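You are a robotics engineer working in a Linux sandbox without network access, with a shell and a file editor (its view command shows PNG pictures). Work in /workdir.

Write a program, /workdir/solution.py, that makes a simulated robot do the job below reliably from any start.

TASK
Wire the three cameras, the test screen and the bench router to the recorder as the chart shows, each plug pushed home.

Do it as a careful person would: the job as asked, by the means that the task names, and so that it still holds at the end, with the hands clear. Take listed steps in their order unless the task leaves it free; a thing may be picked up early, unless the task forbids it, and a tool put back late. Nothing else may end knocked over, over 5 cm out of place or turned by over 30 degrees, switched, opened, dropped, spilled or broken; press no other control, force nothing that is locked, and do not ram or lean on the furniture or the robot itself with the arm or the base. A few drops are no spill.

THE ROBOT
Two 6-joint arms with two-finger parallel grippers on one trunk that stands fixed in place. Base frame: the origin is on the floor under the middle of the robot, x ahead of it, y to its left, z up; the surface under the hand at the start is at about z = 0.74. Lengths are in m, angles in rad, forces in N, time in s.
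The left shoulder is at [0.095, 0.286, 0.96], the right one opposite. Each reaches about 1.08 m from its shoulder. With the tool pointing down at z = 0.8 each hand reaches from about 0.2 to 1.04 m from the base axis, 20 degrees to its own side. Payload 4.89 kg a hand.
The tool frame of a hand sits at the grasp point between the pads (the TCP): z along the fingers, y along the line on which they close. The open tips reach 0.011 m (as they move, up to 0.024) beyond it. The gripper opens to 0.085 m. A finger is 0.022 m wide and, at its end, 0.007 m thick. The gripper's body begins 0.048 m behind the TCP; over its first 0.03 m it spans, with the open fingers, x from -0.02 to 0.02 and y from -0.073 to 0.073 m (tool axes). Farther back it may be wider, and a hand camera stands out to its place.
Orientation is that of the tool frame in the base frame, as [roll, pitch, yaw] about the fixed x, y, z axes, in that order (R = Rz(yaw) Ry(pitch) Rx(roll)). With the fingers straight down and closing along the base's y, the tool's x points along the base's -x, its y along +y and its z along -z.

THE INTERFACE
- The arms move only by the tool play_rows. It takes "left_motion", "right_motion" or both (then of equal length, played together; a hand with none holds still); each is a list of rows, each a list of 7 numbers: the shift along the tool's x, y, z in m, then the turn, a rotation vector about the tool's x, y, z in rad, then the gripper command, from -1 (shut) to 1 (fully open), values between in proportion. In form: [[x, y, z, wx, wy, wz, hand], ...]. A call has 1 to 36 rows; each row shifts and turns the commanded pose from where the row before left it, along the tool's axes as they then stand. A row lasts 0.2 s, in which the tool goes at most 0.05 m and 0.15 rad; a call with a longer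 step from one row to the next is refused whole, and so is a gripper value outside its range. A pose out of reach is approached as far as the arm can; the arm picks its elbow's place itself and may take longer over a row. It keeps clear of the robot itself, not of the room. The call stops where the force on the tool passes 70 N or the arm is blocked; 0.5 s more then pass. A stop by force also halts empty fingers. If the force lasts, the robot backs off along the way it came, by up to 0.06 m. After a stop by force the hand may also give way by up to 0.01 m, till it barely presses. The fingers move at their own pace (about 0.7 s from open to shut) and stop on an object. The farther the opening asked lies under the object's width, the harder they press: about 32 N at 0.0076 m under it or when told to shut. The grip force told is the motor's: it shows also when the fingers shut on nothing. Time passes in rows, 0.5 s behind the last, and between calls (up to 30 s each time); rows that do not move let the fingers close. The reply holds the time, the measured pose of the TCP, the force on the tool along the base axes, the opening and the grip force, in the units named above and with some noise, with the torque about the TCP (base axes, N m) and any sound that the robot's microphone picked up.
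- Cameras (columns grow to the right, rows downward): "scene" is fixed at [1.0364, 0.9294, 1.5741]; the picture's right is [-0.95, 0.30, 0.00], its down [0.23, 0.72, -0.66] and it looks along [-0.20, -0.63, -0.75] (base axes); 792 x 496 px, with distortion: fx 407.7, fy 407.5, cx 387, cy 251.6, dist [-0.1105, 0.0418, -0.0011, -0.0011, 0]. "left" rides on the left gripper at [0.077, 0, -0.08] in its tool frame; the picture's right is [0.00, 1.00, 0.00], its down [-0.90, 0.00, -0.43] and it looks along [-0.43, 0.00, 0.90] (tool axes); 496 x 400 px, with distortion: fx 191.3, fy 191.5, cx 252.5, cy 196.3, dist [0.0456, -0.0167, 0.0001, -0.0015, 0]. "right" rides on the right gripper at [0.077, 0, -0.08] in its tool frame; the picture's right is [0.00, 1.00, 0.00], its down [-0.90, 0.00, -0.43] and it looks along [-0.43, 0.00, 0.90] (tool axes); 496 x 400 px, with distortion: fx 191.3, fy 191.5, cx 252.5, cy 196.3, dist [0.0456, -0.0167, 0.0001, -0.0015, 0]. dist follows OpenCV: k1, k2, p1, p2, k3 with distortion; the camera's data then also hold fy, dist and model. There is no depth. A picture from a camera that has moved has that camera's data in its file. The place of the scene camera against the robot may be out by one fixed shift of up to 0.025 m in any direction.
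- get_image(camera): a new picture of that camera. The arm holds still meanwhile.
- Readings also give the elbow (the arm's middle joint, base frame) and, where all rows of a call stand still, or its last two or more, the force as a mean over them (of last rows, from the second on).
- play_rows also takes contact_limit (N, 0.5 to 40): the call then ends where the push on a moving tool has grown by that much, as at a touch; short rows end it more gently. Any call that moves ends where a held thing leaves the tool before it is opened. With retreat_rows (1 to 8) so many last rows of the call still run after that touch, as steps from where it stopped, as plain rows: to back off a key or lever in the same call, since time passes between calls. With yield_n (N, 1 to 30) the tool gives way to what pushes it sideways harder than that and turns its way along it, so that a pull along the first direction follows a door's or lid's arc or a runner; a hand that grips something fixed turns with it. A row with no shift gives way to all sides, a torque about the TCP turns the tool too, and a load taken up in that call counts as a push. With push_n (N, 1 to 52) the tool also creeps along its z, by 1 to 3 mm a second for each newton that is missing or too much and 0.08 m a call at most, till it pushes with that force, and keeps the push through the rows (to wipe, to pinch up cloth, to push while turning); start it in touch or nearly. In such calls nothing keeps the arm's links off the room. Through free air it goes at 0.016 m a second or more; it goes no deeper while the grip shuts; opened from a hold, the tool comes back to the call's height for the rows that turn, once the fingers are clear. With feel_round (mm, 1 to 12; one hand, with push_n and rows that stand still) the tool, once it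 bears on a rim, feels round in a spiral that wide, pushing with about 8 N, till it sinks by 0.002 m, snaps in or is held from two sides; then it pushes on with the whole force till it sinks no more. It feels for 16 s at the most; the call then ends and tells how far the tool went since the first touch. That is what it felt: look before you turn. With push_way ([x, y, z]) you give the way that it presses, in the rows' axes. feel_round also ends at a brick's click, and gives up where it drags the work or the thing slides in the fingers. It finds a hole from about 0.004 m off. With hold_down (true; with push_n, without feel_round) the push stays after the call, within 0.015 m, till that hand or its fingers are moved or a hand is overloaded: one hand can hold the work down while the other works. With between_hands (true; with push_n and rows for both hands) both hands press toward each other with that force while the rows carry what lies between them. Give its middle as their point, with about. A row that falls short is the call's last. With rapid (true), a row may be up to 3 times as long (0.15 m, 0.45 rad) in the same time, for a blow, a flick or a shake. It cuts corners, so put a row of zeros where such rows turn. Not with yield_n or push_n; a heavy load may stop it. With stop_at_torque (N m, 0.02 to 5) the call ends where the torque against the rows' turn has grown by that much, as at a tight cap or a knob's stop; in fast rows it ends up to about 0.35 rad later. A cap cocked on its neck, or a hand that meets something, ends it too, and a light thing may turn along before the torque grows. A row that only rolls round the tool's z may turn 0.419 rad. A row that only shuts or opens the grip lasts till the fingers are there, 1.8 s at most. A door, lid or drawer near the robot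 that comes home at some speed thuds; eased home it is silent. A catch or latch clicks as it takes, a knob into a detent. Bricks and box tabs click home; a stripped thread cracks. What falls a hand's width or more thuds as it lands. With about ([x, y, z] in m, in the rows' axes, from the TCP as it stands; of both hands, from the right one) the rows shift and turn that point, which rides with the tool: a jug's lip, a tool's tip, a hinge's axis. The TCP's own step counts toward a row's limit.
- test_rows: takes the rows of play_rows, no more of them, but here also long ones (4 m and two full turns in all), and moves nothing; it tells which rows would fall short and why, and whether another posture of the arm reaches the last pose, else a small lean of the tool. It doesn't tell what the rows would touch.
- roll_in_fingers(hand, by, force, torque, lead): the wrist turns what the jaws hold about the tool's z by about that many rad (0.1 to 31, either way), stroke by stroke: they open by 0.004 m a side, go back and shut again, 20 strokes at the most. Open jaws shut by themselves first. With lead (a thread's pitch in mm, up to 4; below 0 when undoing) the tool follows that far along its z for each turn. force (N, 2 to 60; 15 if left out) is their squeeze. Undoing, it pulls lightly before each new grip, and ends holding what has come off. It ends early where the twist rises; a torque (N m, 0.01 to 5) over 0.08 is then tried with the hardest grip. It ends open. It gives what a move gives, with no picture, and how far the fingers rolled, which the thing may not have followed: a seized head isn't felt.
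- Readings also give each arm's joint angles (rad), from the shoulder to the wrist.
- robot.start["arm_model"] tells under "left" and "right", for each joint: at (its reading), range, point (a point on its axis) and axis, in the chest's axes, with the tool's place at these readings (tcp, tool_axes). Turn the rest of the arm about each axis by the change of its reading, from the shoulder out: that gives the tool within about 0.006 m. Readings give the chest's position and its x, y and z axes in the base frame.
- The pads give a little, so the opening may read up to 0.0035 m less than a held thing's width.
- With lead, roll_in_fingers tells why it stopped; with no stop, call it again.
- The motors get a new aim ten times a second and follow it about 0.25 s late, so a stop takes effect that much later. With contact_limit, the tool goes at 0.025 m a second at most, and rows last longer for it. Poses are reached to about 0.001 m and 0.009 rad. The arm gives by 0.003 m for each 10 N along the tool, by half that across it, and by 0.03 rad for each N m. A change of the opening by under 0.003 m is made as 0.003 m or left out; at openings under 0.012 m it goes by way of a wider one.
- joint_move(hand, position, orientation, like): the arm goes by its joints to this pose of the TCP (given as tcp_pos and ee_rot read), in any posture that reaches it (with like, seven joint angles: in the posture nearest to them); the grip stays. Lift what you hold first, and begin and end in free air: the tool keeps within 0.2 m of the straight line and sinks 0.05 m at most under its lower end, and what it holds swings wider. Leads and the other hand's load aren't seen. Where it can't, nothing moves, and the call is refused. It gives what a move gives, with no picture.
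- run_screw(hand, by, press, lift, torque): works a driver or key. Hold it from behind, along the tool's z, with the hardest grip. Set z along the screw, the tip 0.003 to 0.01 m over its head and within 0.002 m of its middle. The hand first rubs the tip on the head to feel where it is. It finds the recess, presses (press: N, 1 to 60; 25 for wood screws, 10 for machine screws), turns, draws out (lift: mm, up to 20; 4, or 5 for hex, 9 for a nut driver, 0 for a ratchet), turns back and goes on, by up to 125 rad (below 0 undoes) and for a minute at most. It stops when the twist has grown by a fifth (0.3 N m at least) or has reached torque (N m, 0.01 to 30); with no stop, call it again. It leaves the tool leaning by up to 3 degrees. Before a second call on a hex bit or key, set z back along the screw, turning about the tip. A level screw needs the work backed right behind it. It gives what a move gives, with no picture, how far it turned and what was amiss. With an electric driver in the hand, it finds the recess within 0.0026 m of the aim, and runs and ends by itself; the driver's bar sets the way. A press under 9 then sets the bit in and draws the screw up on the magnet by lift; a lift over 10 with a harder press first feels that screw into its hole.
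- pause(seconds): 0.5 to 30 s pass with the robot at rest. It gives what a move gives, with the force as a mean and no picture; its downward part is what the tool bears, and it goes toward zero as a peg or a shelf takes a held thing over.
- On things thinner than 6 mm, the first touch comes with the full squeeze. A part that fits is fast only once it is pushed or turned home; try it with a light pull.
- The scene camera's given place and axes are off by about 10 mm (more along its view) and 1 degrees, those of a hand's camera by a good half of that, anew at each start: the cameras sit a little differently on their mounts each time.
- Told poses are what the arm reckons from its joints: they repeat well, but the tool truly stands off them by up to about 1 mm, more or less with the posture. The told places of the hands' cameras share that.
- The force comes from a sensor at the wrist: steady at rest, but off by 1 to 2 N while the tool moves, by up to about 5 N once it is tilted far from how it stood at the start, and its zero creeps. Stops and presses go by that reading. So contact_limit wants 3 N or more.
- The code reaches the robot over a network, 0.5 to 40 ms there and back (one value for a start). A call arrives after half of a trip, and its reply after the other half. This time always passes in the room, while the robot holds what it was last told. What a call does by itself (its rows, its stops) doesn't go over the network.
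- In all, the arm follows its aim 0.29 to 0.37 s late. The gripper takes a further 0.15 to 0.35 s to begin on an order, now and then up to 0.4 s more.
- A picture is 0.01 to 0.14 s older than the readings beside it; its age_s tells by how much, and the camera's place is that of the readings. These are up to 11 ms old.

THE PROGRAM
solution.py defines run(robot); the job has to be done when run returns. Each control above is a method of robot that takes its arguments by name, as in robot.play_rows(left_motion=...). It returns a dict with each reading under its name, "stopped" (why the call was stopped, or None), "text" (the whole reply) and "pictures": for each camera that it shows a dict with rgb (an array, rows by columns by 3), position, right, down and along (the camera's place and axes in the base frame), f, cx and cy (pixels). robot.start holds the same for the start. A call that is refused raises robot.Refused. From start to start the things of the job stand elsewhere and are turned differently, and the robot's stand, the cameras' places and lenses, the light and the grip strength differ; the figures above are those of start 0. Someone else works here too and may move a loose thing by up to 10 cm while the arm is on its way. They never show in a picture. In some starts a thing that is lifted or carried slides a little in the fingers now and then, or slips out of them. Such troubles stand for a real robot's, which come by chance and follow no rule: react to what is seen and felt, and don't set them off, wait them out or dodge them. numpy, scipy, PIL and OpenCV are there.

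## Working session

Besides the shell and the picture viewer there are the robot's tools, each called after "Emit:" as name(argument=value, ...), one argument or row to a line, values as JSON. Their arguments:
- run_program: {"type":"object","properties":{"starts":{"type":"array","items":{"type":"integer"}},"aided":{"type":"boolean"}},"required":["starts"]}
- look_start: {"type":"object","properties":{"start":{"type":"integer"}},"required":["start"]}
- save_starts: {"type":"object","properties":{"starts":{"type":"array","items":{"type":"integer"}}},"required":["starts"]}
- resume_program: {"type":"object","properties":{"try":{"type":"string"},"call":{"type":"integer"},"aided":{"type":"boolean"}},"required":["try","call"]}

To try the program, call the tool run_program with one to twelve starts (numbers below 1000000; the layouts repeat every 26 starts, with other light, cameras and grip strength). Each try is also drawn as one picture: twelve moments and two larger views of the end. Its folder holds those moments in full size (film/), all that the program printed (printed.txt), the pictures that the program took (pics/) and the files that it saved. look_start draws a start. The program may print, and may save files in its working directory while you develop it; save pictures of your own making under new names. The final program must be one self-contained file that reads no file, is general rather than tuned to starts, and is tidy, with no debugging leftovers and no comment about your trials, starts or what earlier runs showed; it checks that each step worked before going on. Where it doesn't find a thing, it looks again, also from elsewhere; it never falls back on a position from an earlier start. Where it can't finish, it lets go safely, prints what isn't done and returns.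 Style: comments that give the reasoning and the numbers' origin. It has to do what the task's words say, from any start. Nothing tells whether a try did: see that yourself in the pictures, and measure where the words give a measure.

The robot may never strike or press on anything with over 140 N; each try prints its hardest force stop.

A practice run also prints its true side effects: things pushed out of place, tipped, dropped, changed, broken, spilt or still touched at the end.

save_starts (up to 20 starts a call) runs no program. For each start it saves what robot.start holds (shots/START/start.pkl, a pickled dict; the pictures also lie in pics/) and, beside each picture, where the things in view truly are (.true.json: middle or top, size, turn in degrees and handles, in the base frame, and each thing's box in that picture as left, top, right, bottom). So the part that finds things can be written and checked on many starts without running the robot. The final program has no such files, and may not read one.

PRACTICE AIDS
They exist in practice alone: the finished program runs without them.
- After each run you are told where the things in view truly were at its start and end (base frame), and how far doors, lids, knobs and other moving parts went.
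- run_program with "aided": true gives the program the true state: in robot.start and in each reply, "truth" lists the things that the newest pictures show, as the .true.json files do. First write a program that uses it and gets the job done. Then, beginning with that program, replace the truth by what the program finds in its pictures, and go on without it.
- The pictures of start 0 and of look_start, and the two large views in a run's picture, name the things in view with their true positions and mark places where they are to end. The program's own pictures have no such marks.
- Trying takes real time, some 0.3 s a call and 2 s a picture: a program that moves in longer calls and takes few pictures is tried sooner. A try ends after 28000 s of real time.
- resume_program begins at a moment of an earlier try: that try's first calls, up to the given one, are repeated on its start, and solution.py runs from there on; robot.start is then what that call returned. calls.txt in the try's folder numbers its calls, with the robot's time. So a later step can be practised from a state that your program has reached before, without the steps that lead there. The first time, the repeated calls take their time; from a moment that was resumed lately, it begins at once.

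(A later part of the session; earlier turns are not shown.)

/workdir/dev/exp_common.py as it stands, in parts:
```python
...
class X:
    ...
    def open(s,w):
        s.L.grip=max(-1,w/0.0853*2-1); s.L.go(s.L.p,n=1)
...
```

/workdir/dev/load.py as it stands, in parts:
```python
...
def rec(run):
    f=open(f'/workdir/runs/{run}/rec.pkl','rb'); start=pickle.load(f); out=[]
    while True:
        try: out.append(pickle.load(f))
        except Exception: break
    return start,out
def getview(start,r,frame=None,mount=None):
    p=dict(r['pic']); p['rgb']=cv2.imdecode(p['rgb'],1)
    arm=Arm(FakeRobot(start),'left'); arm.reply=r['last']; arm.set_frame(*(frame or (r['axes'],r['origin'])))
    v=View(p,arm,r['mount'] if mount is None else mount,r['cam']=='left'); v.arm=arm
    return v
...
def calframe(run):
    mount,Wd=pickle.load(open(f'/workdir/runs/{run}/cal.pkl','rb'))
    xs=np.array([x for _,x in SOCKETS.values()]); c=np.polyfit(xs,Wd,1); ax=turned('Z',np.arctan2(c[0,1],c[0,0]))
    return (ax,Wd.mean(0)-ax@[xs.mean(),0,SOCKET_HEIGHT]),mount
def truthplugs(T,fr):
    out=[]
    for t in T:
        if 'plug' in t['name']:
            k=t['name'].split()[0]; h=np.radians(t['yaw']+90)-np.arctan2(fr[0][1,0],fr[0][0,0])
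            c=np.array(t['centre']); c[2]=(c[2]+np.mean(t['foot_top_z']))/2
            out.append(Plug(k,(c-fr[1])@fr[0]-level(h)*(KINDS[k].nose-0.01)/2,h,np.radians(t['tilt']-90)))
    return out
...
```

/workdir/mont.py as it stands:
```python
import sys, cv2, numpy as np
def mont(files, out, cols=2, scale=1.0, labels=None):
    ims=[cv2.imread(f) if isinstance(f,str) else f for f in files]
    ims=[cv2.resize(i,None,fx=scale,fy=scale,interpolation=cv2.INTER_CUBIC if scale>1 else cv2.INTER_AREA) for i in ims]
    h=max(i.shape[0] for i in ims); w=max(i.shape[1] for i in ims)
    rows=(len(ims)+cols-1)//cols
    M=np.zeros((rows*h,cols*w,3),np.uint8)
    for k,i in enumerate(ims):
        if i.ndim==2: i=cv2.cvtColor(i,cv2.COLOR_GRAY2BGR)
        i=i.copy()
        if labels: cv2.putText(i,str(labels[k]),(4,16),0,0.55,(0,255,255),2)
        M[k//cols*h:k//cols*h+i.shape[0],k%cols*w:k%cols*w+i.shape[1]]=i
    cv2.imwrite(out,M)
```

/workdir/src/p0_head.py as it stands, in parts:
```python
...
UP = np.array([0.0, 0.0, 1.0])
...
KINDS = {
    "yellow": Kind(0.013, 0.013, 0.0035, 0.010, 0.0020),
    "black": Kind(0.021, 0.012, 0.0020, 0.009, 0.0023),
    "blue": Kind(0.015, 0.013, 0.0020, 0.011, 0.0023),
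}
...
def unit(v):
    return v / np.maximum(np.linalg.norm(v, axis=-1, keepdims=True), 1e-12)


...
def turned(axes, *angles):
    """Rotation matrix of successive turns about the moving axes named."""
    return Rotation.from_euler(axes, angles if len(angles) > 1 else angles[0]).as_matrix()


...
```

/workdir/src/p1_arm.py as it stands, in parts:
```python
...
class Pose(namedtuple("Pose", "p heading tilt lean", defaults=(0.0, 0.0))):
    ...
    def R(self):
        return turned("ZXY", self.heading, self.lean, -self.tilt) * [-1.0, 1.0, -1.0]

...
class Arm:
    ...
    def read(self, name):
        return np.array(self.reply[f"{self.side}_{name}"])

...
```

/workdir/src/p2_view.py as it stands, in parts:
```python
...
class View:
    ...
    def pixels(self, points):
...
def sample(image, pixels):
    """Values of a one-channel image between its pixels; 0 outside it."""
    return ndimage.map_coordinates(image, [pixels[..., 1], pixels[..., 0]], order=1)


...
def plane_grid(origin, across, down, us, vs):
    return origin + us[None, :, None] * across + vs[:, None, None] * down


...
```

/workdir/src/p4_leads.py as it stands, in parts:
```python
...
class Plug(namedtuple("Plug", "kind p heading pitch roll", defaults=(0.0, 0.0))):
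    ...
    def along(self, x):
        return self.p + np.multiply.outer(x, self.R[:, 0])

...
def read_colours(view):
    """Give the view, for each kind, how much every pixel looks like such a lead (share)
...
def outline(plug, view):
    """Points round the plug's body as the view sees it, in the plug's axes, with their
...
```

View /workdir/v/a.png

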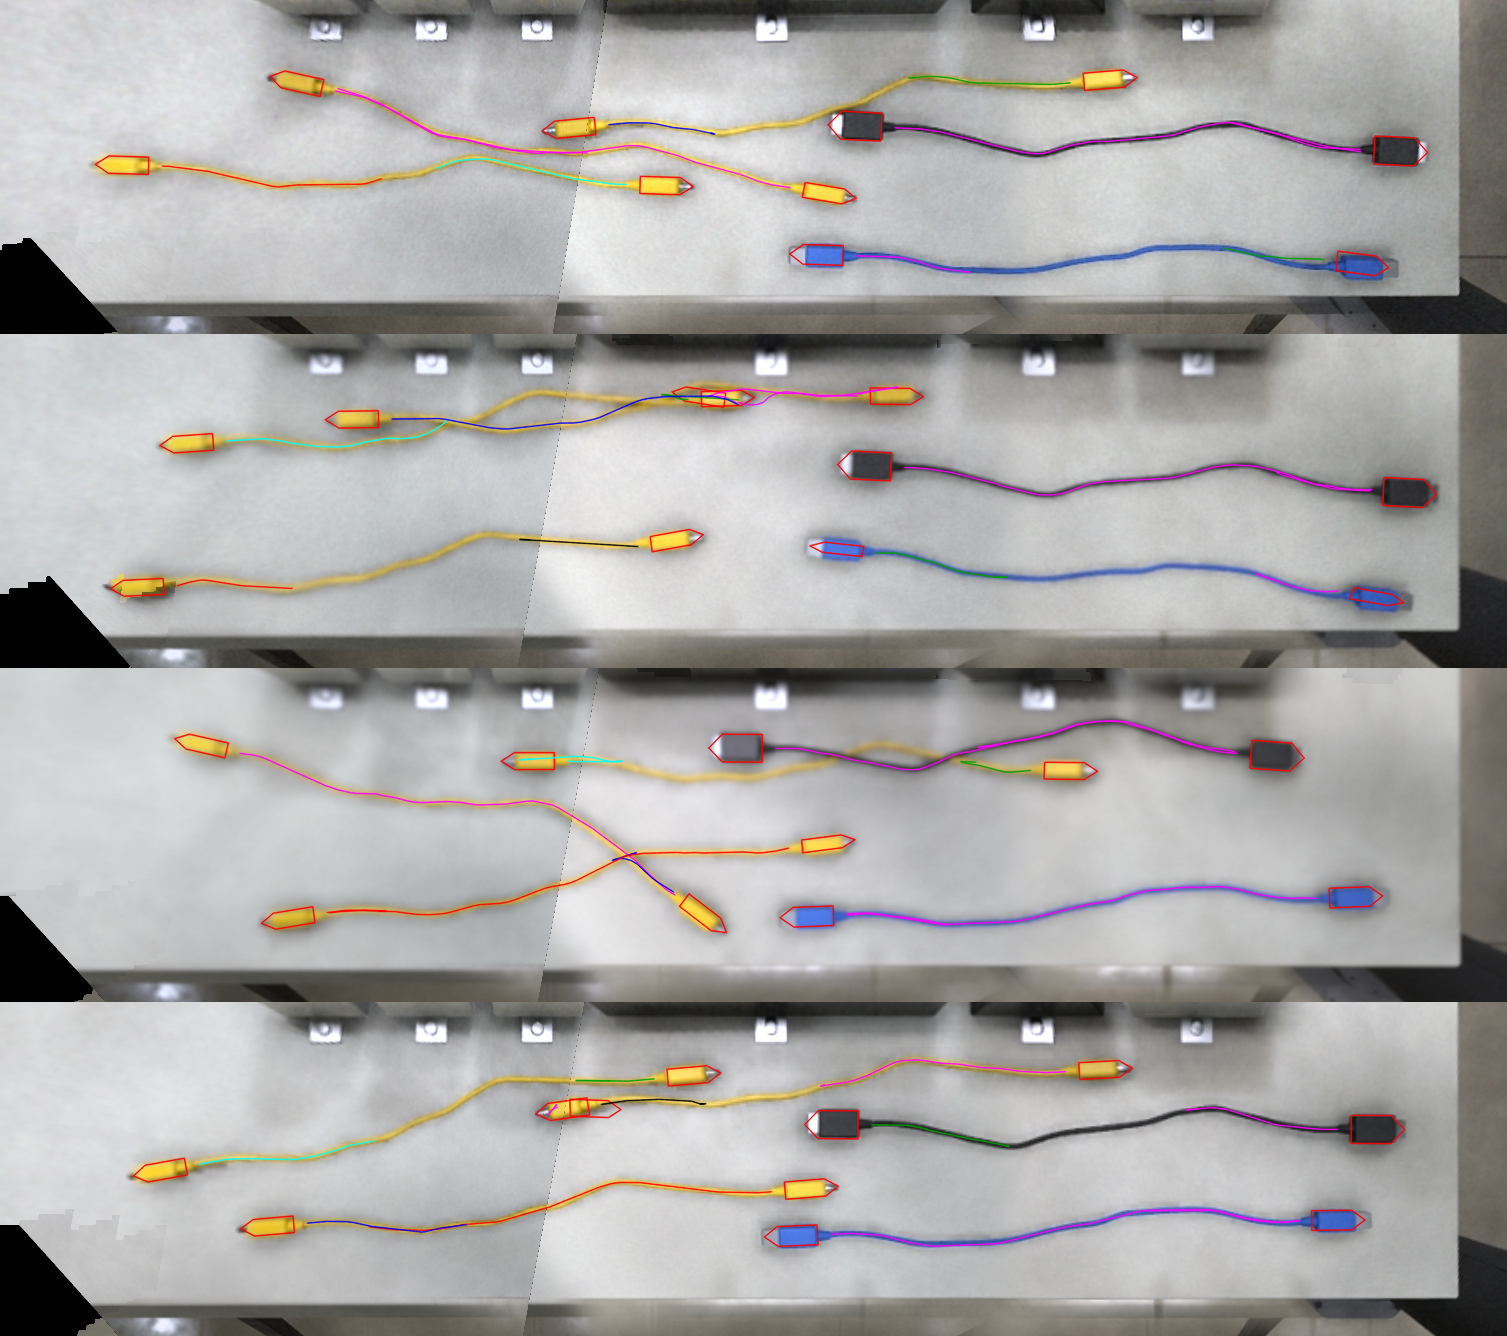

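View /workdir/start0/pics/000_scene.png

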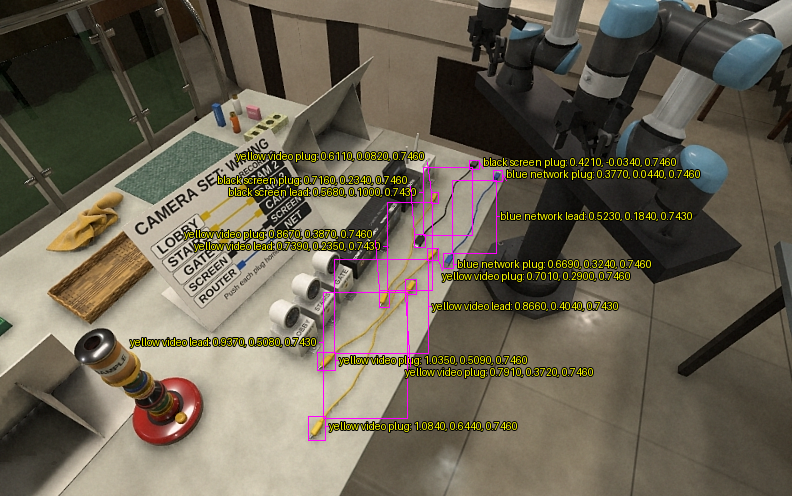

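```bash
cd /workdir && cat dev/base0.py dev/exp_common.py; python dev/t_leads.py
```

```text
import numpy as np, cv2, pickle
from scipy.spatial.transform import Rotation as Rot

def tool_R(heading, tilt=0.0, roll=0.0):
    """tool -x along heading; tilt leans the fingers toward the heading"""
    return (Rot.from_euler('z', heading)*Rot.from_euler('x',roll)*Rot.from_euler('y', -tilt)).as_matrix() @ np.diag([-1.,1,-1])

class Arm:
    def __init__(s, robot, name):
        s.r=robot; s.n=name; s.last=robot.start; s.grip=1.0; s.sync()
    def sync(s):
        s.p=np.array(s.last[s.n+'_tcp_pos']); s.R=Rot.from_euler('xyz',s.last[s.n+'_ee_rot']).as_matrix()
    def rows(s,p,R,step=0.04,turn=0.13,n=1):
        w=Rot.from_matrix(s.R.T@R).as_rotvec()
        n=int(max(n,np.ceil(np.linalg.norm(p-s.p)/step),np.ceil(np.linalg.norm(w)/turn)))
        out=[];Rk=s.R
        for k in range(n):
            out.append([*map(float,Rk.T@(p-s.p)/n),*map(float,w/n),float(s.grip)])
            Rk=Rk@Rot.from_rotvec(w/n).as_matrix()
        return out
    def go(s,p,R=None,step=0.04,turn=0.13,n=1,**kw):
        p=np.array(p,float); R=s.R if R is None else R
        rows=s.rows(p,R,step,turn,n)
        for k in range(0,len(rows),36):
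            s.last=s.r.play_rows(**{s.n+'_motion':rows[k:k+36]},**kw)
            if s.last['stopped']:
                print('STOP',s.last['stopped']); s.sync(); return s.last
        s.p=p;s.R=R
        return s.last
    def err(s):
        return np.round((np.array(s.last[s.n+'_tcp_pos'])-s.p)*1000,1), np.round(Rot.from_matrix(Rot.from_euler('xyz',s.last[s.n+'_ee_rot']).as_matrix()@s.R.T).as_rotvec(),4)
import sys
LOG=open('log.txt','w')
def log(*a):
    print(*a,file=LOG); LOG.flush()
np.set_printoptions(precision=4,suppress=True,linewidth=200)
d=np.radians
U=np.array([-1,-1,0])/2**.5; N=np.array([1,-1,0])/2**.5; Z=np.array([0,0,1.])
B=np.array([U,N,Z]); O=np.array([0.8918,0.2918,0.74])
SOCK=dict(lobby=-0.237,stairs=-0.157,gate=-0.077,c1=0,c2=0.042,c3=0.084,S=0.138,net=0.190,screen=0.298,router=0.418)
W=dict(yel=0.013,bla=0.021,blu=0.015); TIP=dict(yel=0.010,bla=0.009,blu=0.011); H=dict(yel=0.013,bla=0.012,blu=0.013)
class X:
    def __init__(s,robot):
        s.r=robot; s.L=Arm(robot,'left'); s.Rr=Arm(robot,'right'); s.shots=[]
    def shot(s,tag,c='left'):
        r=s.r.get_image(camera=c); s.shots.append((tag,c,r,{k:v for k,v in s.L.last.items() if k!='pictures'})); pickle.dump(s.shots,open('shots.pkl','wb')); return r
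    def st(s,tag):
        r=s.L.last; p=np.array(r['left_tcp_pos'])
        extra=[l for l in r['text'].split('\n') if not l.startswith(('time','left_','right_','chest','left joints'))]
        log(tag,r['time'],'p',(B@(p-O)*1000).round(1),'err',(B@(p-s.L.p)*1000).round(1),'F',(B@r['left_wrist_force']).round(1),'T',(B@r['left_ft_torque']).round(2),'w',r['left_grip_width'],r['left_grasp_force'],extra)
    def fine(s,p,R=None):
        L=s.L; R=L.R if R is None else R
        L.go(p,R,step=0.03)
        for k in range(2):
            L.sync()
            if np.linalg.norm(L.p-p)<0.0003: break
            L.go(p,R)
        L.p=np.array(p);L.R=R
    def open(s,w):
        s.L.grip=max(-1,w/0.0853*2-1); s.L.go(s.L.p,n=1)
    def plugs(s,cam='scene'):
        return [t for t in s.shot('look',cam)['truth'] if 'plug' in t['name']]
    def near(s,kind,p,cam='scene'):
        return min([t for t in s.plugs(cam) if t['name'][:3]==kind],key=lambda t:np.linalg.norm(np.array(t['centre'])[:len(p)]-p))
    def show(s,t):
        log('   truth',t['name'][:3],(B@(t['centre']-O)*1000).round(1),t['yaw']+90,t['tilt'],t['foot_top_z'],t['size'])
    def pick(s,t,tilt,clear=0.0015,back=0.010):
        L=s.L;k=t['name'][:3];h=(d(t['yaw']+90)+d(45)+np.pi)%(2*np.pi)-np.pi-d(45);A=np.array([np.cos(h),np.sin(h),0]);s.show(t)
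        C=np.array(t['centre'])-A*(TIP[k]-0.01)/2; C[2]=0.74+H[k]/2
        R=tool_R(h,tilt); corner=C-back*A; corner[2]=0.74+clear
        p=corner-R@[0.011,0,0.024]
        L.go([*L.p[:2],max(L.p[2],0.92)]); L.go(L.p,tool_R(d(-45),tilt))
        L.grip=(W[k]+0.010)/0.0853*2-1
        L.go(p+0.14*Z,R); s.fine(p+0.03*Z,R); s.shot('above'); L.go(p,step=0.01); s.st('down'); s.shot('down')
        s.open(0); s.st('shut'); s.shot('shut')
        s.tip=R.T@(C+A*(0.015+TIP[k])-p); s.k=k; s.tilt=tilt
        L.go(p+0.07*Z,step=0.02); s.st('lift'); s.show(s.near(k,L.p,'left'))
    def front(s,sock,off=(0,0),roll=0):
        L=s.L;R=tool_R(d(-45),s.tilt,roll); Q=O+(SOCK[sock]+off[0])*U+(0.04+off[1])*Z
        p=Q-R@s.tip; s.p0=p
        L.go(p-0.04*N+0.035*Z,R,step=0.025); s.fine(p-0.005*N,R); s.st('front'); s.show(s.near(s.k,L.p,'left'))
    def steps(s,lim=45):
        L=s.L
        L.go(s.p0-0.001*N)
        for i in range(26):
            L.go(L.p+0.001*N); s.st(f' step {i}')
            if -(N@L.last['left_wrist_force'])>lim or L.last['stopped']: break
        s.show(s.near(s.k,L.p,'left'))
    def leave(s):
        L=s.L; L.sync(); L.go(L.p); s.st('still')
        s.open(W[s.k]+0.008); s.st('opened'); L.sync(); L.go(L.p-0.08*L.R[:,2],step=0.02); s.st('left'); s.show(s.near(s.k,s.p0,'left'))
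006_start0
   yellow  0.99 0.95 0.95 0.92 0.92 0.68 |0>None 6/6 L355 |1>None 6/6 L355 |2>None 6/6 L355 |3>None 6/18 L355 |4>None 6/6 L355 |5>0 -7/6 L360
   black  1.00 0.78 |0>None 6/6 L355 |1>0 -7/6 L360
   blue  0.69 0.52[ -2.   1.   6.  -6.  13. -12.] |0>None 6/6 L355 |1>None 16/16 L355
006_start1
   yellow  0.90[-2.  0.  2. -3. -5. 21.] 0.89[ -3.   2.  -0.  -0.   2. -29.] 0.88 0.82 0.82[ -2.   1.   0.  -1.   4. -14.] 0.71[-2.  0.  1.  5.  6. 28.] 0.55[-15.   3.   0. 169.  -1.  35.] |0>6 3/3 L355 |1>6 1/7 L360 |2>None 12/12 L355 |3>None 7/7 L355 |4>6 3/4 L355 |5>None 7/7 L355 |6>0 9/16 L355
   black  0.96 0.74 |0>None 6/6 L355 |1>0 -4/6 L365
   blue  0.60[-4.  1.  4. -5.  8. 55.] 0.50[  2.  -1.   3.  -1.  -2. -59.] |0>None 8/8 L355 |1>None 6/6 L355
006_start4
   yellow  0.87[ 3.  0. -0.  0.  0. 29.] 0.85 0.83 0.77[ 1.  1.  0.  1.  4. 21.] 0.73 0.63 |0>4 9/23 L360 |1>None 13/13 L355 |2>None 16/16 L355 |3>None 7/7 L355 |4>None 9/9 L355 |5>3 -3/9 L355
   black  0.86 0.62 |0>None 13/13 L355 |1>0 11/15 L365
   blue  0.65 0.64 |0>None 7/7 L355 |1>0 -5/9 L360
006_start5
   yellow  0.98 0.96 0.92 0.91 0.91 0.77[-0. -1.  2. -1.  8. -6.] 0.51[ 15.  -1.   6. 169. -18.  13.] |0>None 7/7 L355 |1>None 6/6 L355 |2>None 6/6 L355 |3>None 6/6 L355 |4>None 6/6 L355 |5>None 7/1326 L355 |6>None 9/2197 L355
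   black  1.00 0.84 |0>None 6/6 L355 |1>None 6/57 L355
   blue  0.83[ -4.  -1.   1.  -1.  -0. -11.] 0.65[-1. -1.  1.  0. -4.  9.] |0>None 6/6 L355 |1>0 -8/6 L360
006_start8
   yellow  0.94 0.93 0.84 0.82 0.75 0.73 |0>None 14/14 L355 |1>None 8/8 L355 |2>None 6/6 L355 |3>None 6/6 L355 |4>None 6/6 L355 |5>2 -7/7 L355
   black  0.98 0.86 |0>None 6/6 L355 |1>0 -4/6 L365
   blue  0.66 0.64[  3.   2.  -0.  -1.   1. -13.] |0>None 11/11 L355 |1>None 20/20 L355
006_start10
   yellow  0.97[-0. -0.  2. -0. 15. 18.] 0.92 0.88 0.85 0.85 0.82[ 0.  0.  1.  3.  5. 14.] |0>4 -2/12 L360 |1>None 6/6 L355 |2>5 -3/6 L365 |3>None 7/7 L355 |4>None 9/9 L355 |5>None 6/6 L355
   black  0.98 0.80 |0>None 6/6 L355 |1>0 1/6 L370
   blue  0.83 0.45[  3.  -2.   1. -12.  11.  33.] |0>None 8/8 L355 |1>None 10/10 L355
006_start13
   yellow  0.95 0.91 0.82 0.73 0.64 0.62 |0>4 -1/10 L365 |1>None 6/6 L355 |2>5 -6/7 L360 |3>None 6/6 L355 |4>None 7/7 L355 |5>None 6/6 L355
   black  0.80 0.79 |0>None 7/7 L355 |1>None 8/8 L355
   blue  0.81 0.60 |0>None 12/12 L355 |1>None 7/7 L355
006_start14
   yellow  0.99 0.93 0.90[-1.  1.  1.  0.  4.  6.] 0.90 0.89 0.89 |0>None 6/6 L355 |1>None 6/6 L355 |2>1 -8/6 L355 |3>None 6/6 L355 |4>None 7/16 L355 |5>3 -2/6 L350
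   black  0.94 0.87 |0>None 6/6 L355 |1>None 6/6 L355
   blue  0.83 0.72 |0>None 6/6 L355 |1>0 -8/6 L360
006_start16
   yellow  0.97[-0. -1.  1. -2.  7. -6.] 0.95 0.92 0.87 0.82 0.54[ -74.  116.   33. -162.    5.    1.] |0>None 8/8 L355 |1>None 9/9 L355 |2>None 7/7 L355 |3>1 -5/7 L355 |4>None 6/6 L355 |5>None 34/34 L355
   black  0.86 0.82 |0>None 6/6 L355 |1>None 7/7 L355
   blue  0.67 0.63 |0>None 6/30 L355 |1>None 6/6 L355
006_start19
   yellow  0.91 0.89 0.82[-1. -0.  1.  4.  4. 19.] 0.67 0.66[  3.   1.   2.   1.  -3. -26.] 0.65 |0>None 8/8 L355 |1>None 9/9 L355 |2>None 6/6 L355 |3>5 -7/7 L360 |4>2 -8/6 L360 |5>None 6/6 L355
   black  0.88 0.44[ 1. -0. -0.  0. -6. 10.] |0>None 6/6 L355 |1>None 15/15 L355
   blue  0.82 0.70 |0>1 -7/6 L365 |1>0 -7/6 L360
006_start24
   yellow  0.99 0.94 0.87 0.86 0.84 0.71 |0>5 -6/7 L360 |1>None 6/6 L355 |2>None 7/7 L355 |3>None 7/7 L355 |4>None 6/6 L355 |5>0 -6/7 L360
   black  0.99 0.68[-128.   32.    3.    8.    0.    7.] |0>1 2/6 L360 |1>None 18/18 L355
   blue  0.85 0.77 |0>None 6/6 L355 |1>None 6/6 L355
006_start25
   yellow  0.97 0.96 0.96 0.89 0.83 0.75 0.61[ 88.   1.  -1. 163.   0.  -7.] 0.55[  18.    5.    3. -173.  -13.   21.] |0>3 -5/8 L360 |1>4 -5/8 L360 |2>6 -2/-1 L360 |3>None 7/7 L355 |4>6 -2/-2 L355 |5>4 -5/5 L355 |6>4 1/8 L355 |7>6 -5/-1 L360
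   black  0.80 |0>None 6/6 L355
   blue  0.81[-3.  1.  1. -1.  3. -4.] 0.76 |0>1 2/6 L355 |1>0 -8/6 L360
0.27825069427490234 1.079620361328125 [0.9242208003997803, 4.43930983543396]
[-0.0628  0.2625  0.6262  0.0553  1.0411  2.0985] [ 1.2661  0.8762  0.6111  1.2365  2.4203 15.4531]
```

View /workdir/v/c.png

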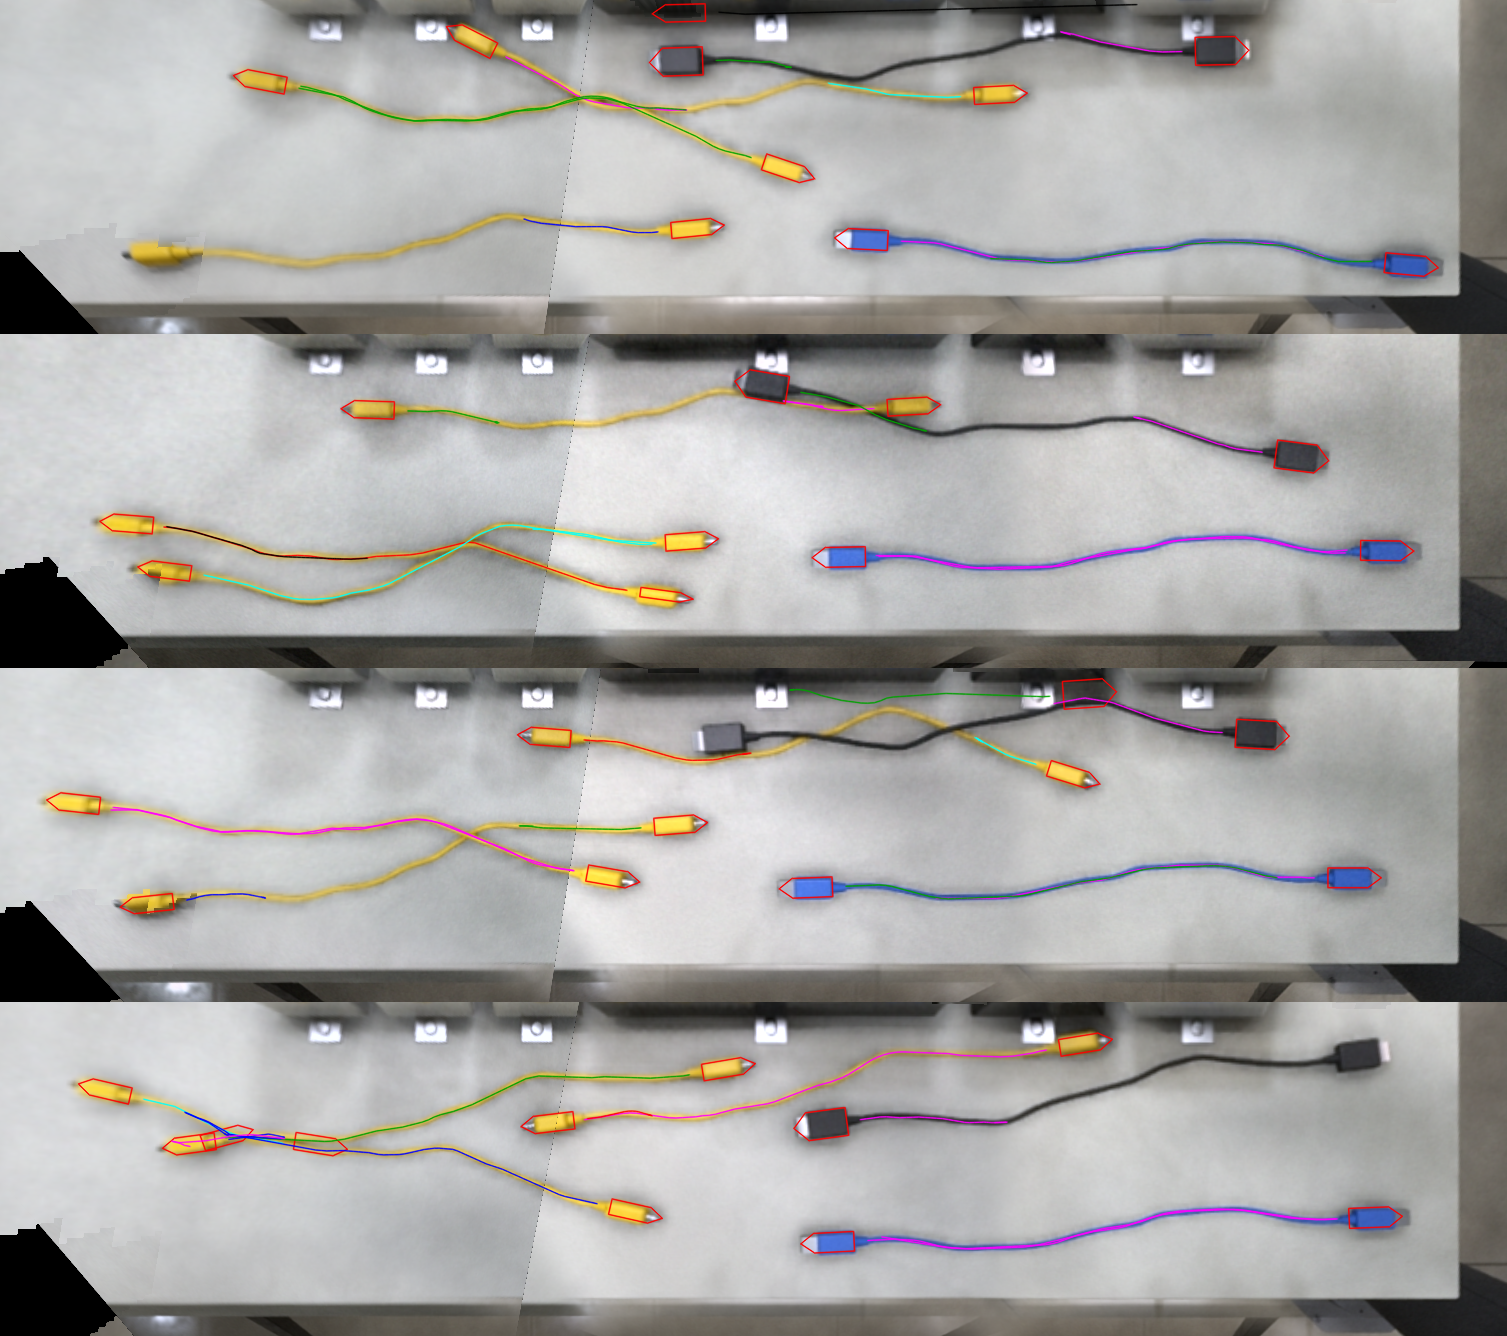

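```bash
cd /workdir && cat > dev/t_layouts.py <<'E'
exec(open('dev/load.py').read())
ax=turned('Z',np.radians(-135))
for s in range(26):
    T=json.load(open(glob.glob(f'shots/{s}/pics/*scene.true.json')[0]))
    T=T if isinstance(T,list) else T.get('things',T)
    if s==0: print({t['name'] for t in T})
    P=truthplugs(T,(ax,np.array([0.8918,0.2918,0.74])))
    print(s,' '.join(f"{p.kind[:3]}({p.p[0]*1000:.0f},{p.p[1]*1000:.0f},{p.p[2]*1000:.0f})" for p in sorted(P,key=lambda p:(p.kind,p.p[0]))))
E
python dev/t_layouts.py
```

```text
{'yellow video plug', 'yellow video lead', 'black screen plug', 'black screen lead', 'blue network lead', 'blue network plug'}
0 bla(165,-83,6) bla(564,-103,6) blu(135,-180,6) blu(539,-189,6) yel(-385,-113,6) yel(-255,-52,6) yel(-50,-85,6) yel(15,-128,6) yel(136,-134,6) yel(347,-50,6)
1 bla(172,-188,6) bla(572,-208,6) blu(148,-250,6) blu(550,-286,6) yel(-375,-279,6) yel(-336,-172,6) yel(-212,-153,7) yel(23,-244,6) yel(61,-139,7) yel(188,-136,6)
2 bla(154,-257,6) bla(553,-226,6) blu(119,-305,6) blu(522,-324,6) yel(-314,-154,6) yel(-237,-329,6) yel(-162,-233,6) yel(85,-185,6) yel(162,-341,6) yel(237,-216,6)
3 bla(127,-226,6) bla(523,-175,6) blu(169,-270,6) blu(573,-276,6) yel(-427,-169,6) yel(-331,-176,7) yel(-70,-132,6) yel(-38,-235,7) yel(61,-250,6) yel(329,-139,6)
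4 bla(76,-99,6) bla(472,-104,6) blu(129,-225,6) blu(533,-210,6) yel(-328,-97,6) yel(-260,-226,6) yel(-80,-110,6) yel(44,-223,7) yel(136,-172,6) yel(318,-116,6)
5 bla(147,-180,6) bla(547,-185,6) blu(116,-264,6) blu(520,-252,6) yel(-357,-215,6) yel(-277,-257,6) yel(-56,-169,6) yel(35,-144,6) yel(122,-230,6) yel(343,-140,6)
6 bla(131,-88,6) bla(531,-83,6) blu(166,-174,6) blu(570,-169,6) yel(-347,-178,6) yel(-311,-116,6) yel(-166,-32,6) yel(24,-28,7) yel(82,-166,6) yel(232,-68,6)
7 bla(159,-211,6) bla(550,-128,6) blu(143,-274,6) blu(547,-249,6) yel(-408,-197,6) yel(-389,-260,6) yel(-177,-170,6) yel(-9,-202,6) yel(10,-245,6) yel(221,-132,6)
8 bla(148,-158,6) bla(548,-159,6) blu(84,-71,7) blu(483,-100,6) yel(-351,-190,6) yel(-260,-229,6) yel(-56,-87,6) yel(22,-238,7) yel(130,-191,6) yel(341,-127,7)
9 bla(92,-182,6) bla(490,-216,6) blu(83,-254,6) blu(486,-275,6) yel(-413,-260,6) yel(-320,-190,6) yel(-119,-177,6) yel(-14,-274,6) yel(75,-132,6) yel(280,-151,6)
10 bla(128,-167,6) bla(527,-186,6) blu(122,-82,6) blu(525,-124,6) yel(-376,-174,6) yel(-317,-206,6) yel(-188,-108,6) yel(22,-194,6) yel(82,-232,6) yel(209,-68,9)
11 bla(68,-134,6) bla(460,-215,6) blu(122,-250,6) blu(525,-264,6) yel(-351,-156,6) yel(-331,-265,6) yel(-184,-146,7) yel(43,-213,6) yel(68,-285,6) yel(208,-161,7)
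12 bla(145,-191,6) bla(545,-173,6) blu(163,-231,6) blu(566,-240,6) yel(-363,-214,6) yel(-273,-128,6) yel(-107,-111,7) yel(36,-225,6) yel(125,-158,7) yel(273,-114,6)
13 bla(80,-42,6) bla(474,-109,6) blu(159,-79,6) blu(559,-79,6) yel(-285,-190,6) yel(-236,-33,6) yel(-113,-51,7) yel(114,-191,6) yel(143,-143,7) yel(266,-149,6)
14 bla(187,-179,6) bla(572,-86,6) blu(131,-228,6) blu(534,-209,6) yel(-362,-192,6) yel(-359,-85,6) yel(-50,-119,6) yel(37,-204,6) yel(39,-96,6) yel(343,-172,7)
15 bla(134,-134,6) bla(533,-153,6) blu(164,-238,6) blu(567,-220,6) yel(-378,-198,6) yel(-357,-110,6) yel(-164,-123,6) yel(22,-210,6) yel(37,-168,6) yel(234,-111,6)
16 bla(30,-85,6) bla(430,-78,6) blu(169,-219,6) blu(572,-238,6) yel(-361,-231,6) yel(-283,-100,6) yel(-125,-71,7) yel(37,-210,6) yel(106,-165,7) yel(266,-110,6)
17 bla(69,-205,6) bla(468,-221,6) blu(82,-286,6) blu(486,-271,6) yel(-413,-277,6) yel(-323,-185,6) yel(-119,-127,6) yel(-17,-249,6) yel(72,-243,6) yel(280,-149,6)
18 bla(148,-150,6) bla(548,-158,6) blu(126,-205,6) blu(530,-209,6) yel(-346,-233,6) yel(-337,-146,6) yel(-76,-115,6) yel(53,-236,6) yel(60,-187,6) yel(323,-111,6)
19 bla(94,-78,9) bla(490,-131,6) blu(152,-206,6) blu(556,-201,6) yel(-382,-181,6) yel(-356,-217,6) yel(-200,-96,6) yel(13,-234,6) yel(34,-194,6) yel(200,-93,7)
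20 bla(117,-232,6) bla(516,-222,6) blu(103,-291,6) blu(508,-292,6) yel(-419,-170,6) yel(-407,-122,6) yel(-205,-134,7) yel(-28,-158,6) yel(-26,-244,6) yel(186,-165,6)
21 bla(168,-278,6) bla(562,-210,6) blu(132,-328,6) blu(536,-320,6) yel(-373,-207,6) yel(-311,-289,6) yel(-118,-178,6) yel(12,-313,6) yel(80,-286,6) yel(279,-227,6)
22 bla(143,-81,6) bla(543,-93,6) blu(137,-183,6) blu(540,-187,6) yel(-370,-117,6) yel(-259,-68,6) yel(-62,-59,6) yel(29,-134,6) yel(136,-129,6) yel(338,-54,6)
23 bla(119,-169,6) bla(517,-129,6) blu(155,-209,6) blu(559,-218,6) yel(-363,-193,6) yel(-336,-134,6) yel(-48,-132,6) yel(35,-231,6) yel(60,-84,6) yel(350,-105,6)
24 bla(64,-93,6) bla(460,-89,6) blu(127,-204,6) blu(532,-196,6) yel(-422,-141,6) yel(-367,-216,6) yel(-67,-91,6) yel(-26,-196,6) yel(26,-156,6) yel(320,-120,6)
25 bla(139,-130,6) bla(535,-80,6) blu(144,-218,6) blu(548,-201,6) yel(-399,-106,6) yel(-334,-146,6) yel(-66,-129,6) yel(-9,-196,6) yel(61,-90,6) yel(329,-71,6)
```

```bash
cd /workdir && cat >> dev/load.py <<'E'
def crop(v,p,kind=None,half=0.035,size=150,plug=None):
    c=v.pixels(p[None])[0]; s=half*v.K[0,0]/max((p-v.p)@v.R[:,2],0.03); k=size/(2*s)
    M=np.array([[k,0,size/2-k*c[0]],[0,k,size/2-k*c[1]]])
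    src=np.clip(v.colour[...,::-1]*190,0,255).astype(np.uint8) if kind is None else np.dstack([v.share[kind]*255,v.share[kind]*255,np.maximum(v.share[kind]*255,(1-v.telling[kind])*120)]).astype(np.uint8)
    im=cv2.warpAffine(src,M,(size,size),flags=cv2.INTER_LINEAR)
    if plug is not None:
        for q in outline(plug,v)[1]: cv2.circle(im,tuple(int(x) for x in np.clip((M@[*q,1]),-999,999)*16),10,(0,0,255),-1,cv2.LINE_AA,4)
    return im
E
cat > dev/t_crop.py <<'E'
exec(open('dev/load.py').read())
ims=[]
for s,kind,i in [(0,'blue',0),(0,'blue',1),(1,'blue',0),(24,'black',0),(25,'black',1),(16,'yellow',0),(1,'yellow',4)]:
    run=f'006_start{s}'; start,R=rec(run); fr,mount=calframe(run)
    views=[read_colours(getview(start,r,fr,mount)) for r in R[2:8]]
    p=sorted([p for p in truthplugs(start['truth'],fr) if p.kind==kind],key=lambda p:p.p[0])[i]
    vs=sorted(views,key=lambda v:np.linalg.norm(v.p-p.p))[:4]
    ims+=[crop(v,p.p,plug=p,size=170) for v in vs]+[crop(v,p.p,kind,size=170) for v in vs]
mont(ims,'v/a.png',8)
E
python dev/t_crop.py
```

```text
(no output)
```

View /workdir/v/a.png

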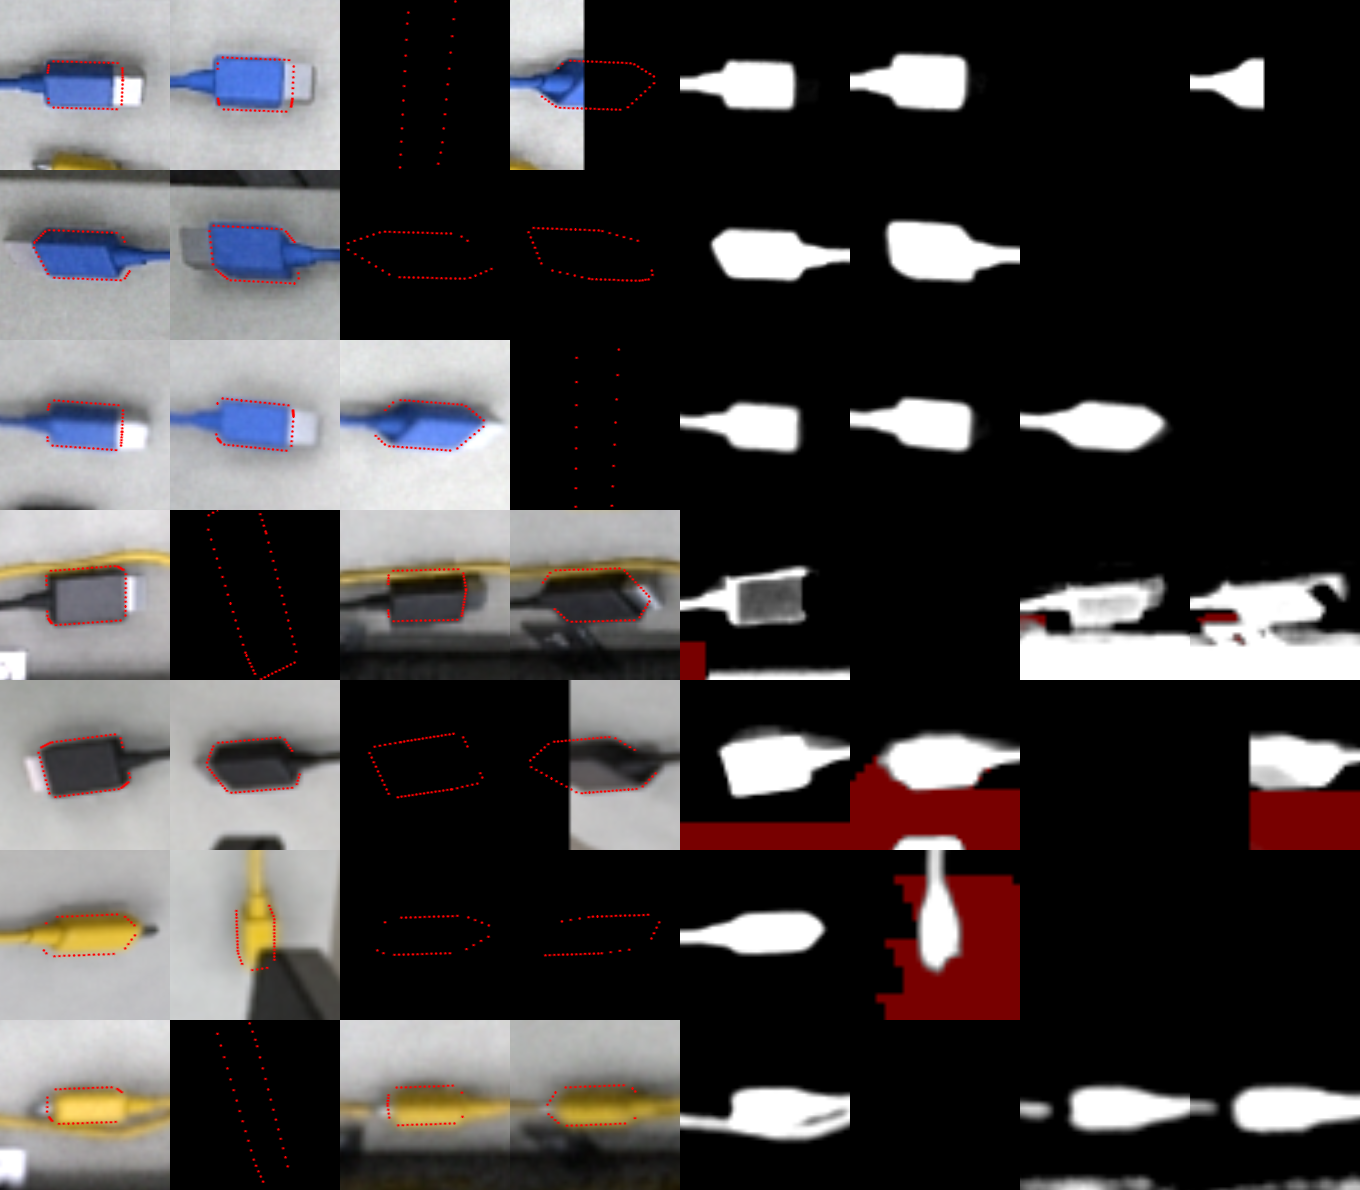

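```bash
cd /workdir && cat > dev/t_dims.py <<'E'
exec(open('dev/load.py').read())
ims=[]
acc={}
for run in sorted(glob.glob('runs/006_*')):
    run=run[5:]; start,R=rec(run); fr,mount=calframe(run)
    if run.endswith('t0'): print([(t['name'],t['size']) for t in start['truth'] if 'plug' in t['name']][::2])
    views=[read_colours(getview(start,r,fr,mount)) for r in R[2:]]
    for p in truthplugs(start['truth'],fr):
        for v in views:
            d=v.p-p.p; e=unit(d)@p.R
            if np.linalg.norm(d)<0.3 and abs(e[0])<0.25 and e[2]>0.8 and sample(v.clear,v.pixels(p.along(np.array([-.03,0,.03])))).min()>0.5:
                g=plane_grid(p.p+KINDS[p.kind].height*0.4*UP,p.R[:,0],p.R[:,1],np.arange(-0.04,0.04,0.0002),np.arange(-0.018,0.018,0.0002))
                im=cv2.remap(v.colour,v.pixels(g).astype(np.float32),None,cv2.INTER_CUBIC)
                acc.setdefault(p.kind,[]).append((np.linalg.norm(d),im))
for k,L in acc.items():
    L.sort(key=lambda x:x[0]); print(k,len(L))
    for im in [np.median([x[1] for x in L],0),L[0][1],L[1][1]]:
        im=np.ascontiguousarray(np.clip(im[...,::-1]*190,0,255).astype(np.uint8))
        for x in range(0,400,25): im[:10 if x!=200 else 20,x]=(0,0,255); im[-10:,x]=(0,0,255)
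        for y in range(15,180,25): im[y,-10:]=(0,0,255)
        ims.append(im)
mont(ims,'v/a.png',3)
E
python dev/t_dims.py
```

```text
[('yellow video plug', [0.013, 0.013, 0.05]), ('yellow video plug', [0.013, 0.013, 0.05]), ('yellow video plug', [0.013, 0.013, 0.05]), ('black screen plug', [0.021, 0.012, 0.049]), ('blue network plug', [0.015, 0.013, 0.051])]
yellow 32
black 20
blue 29
```

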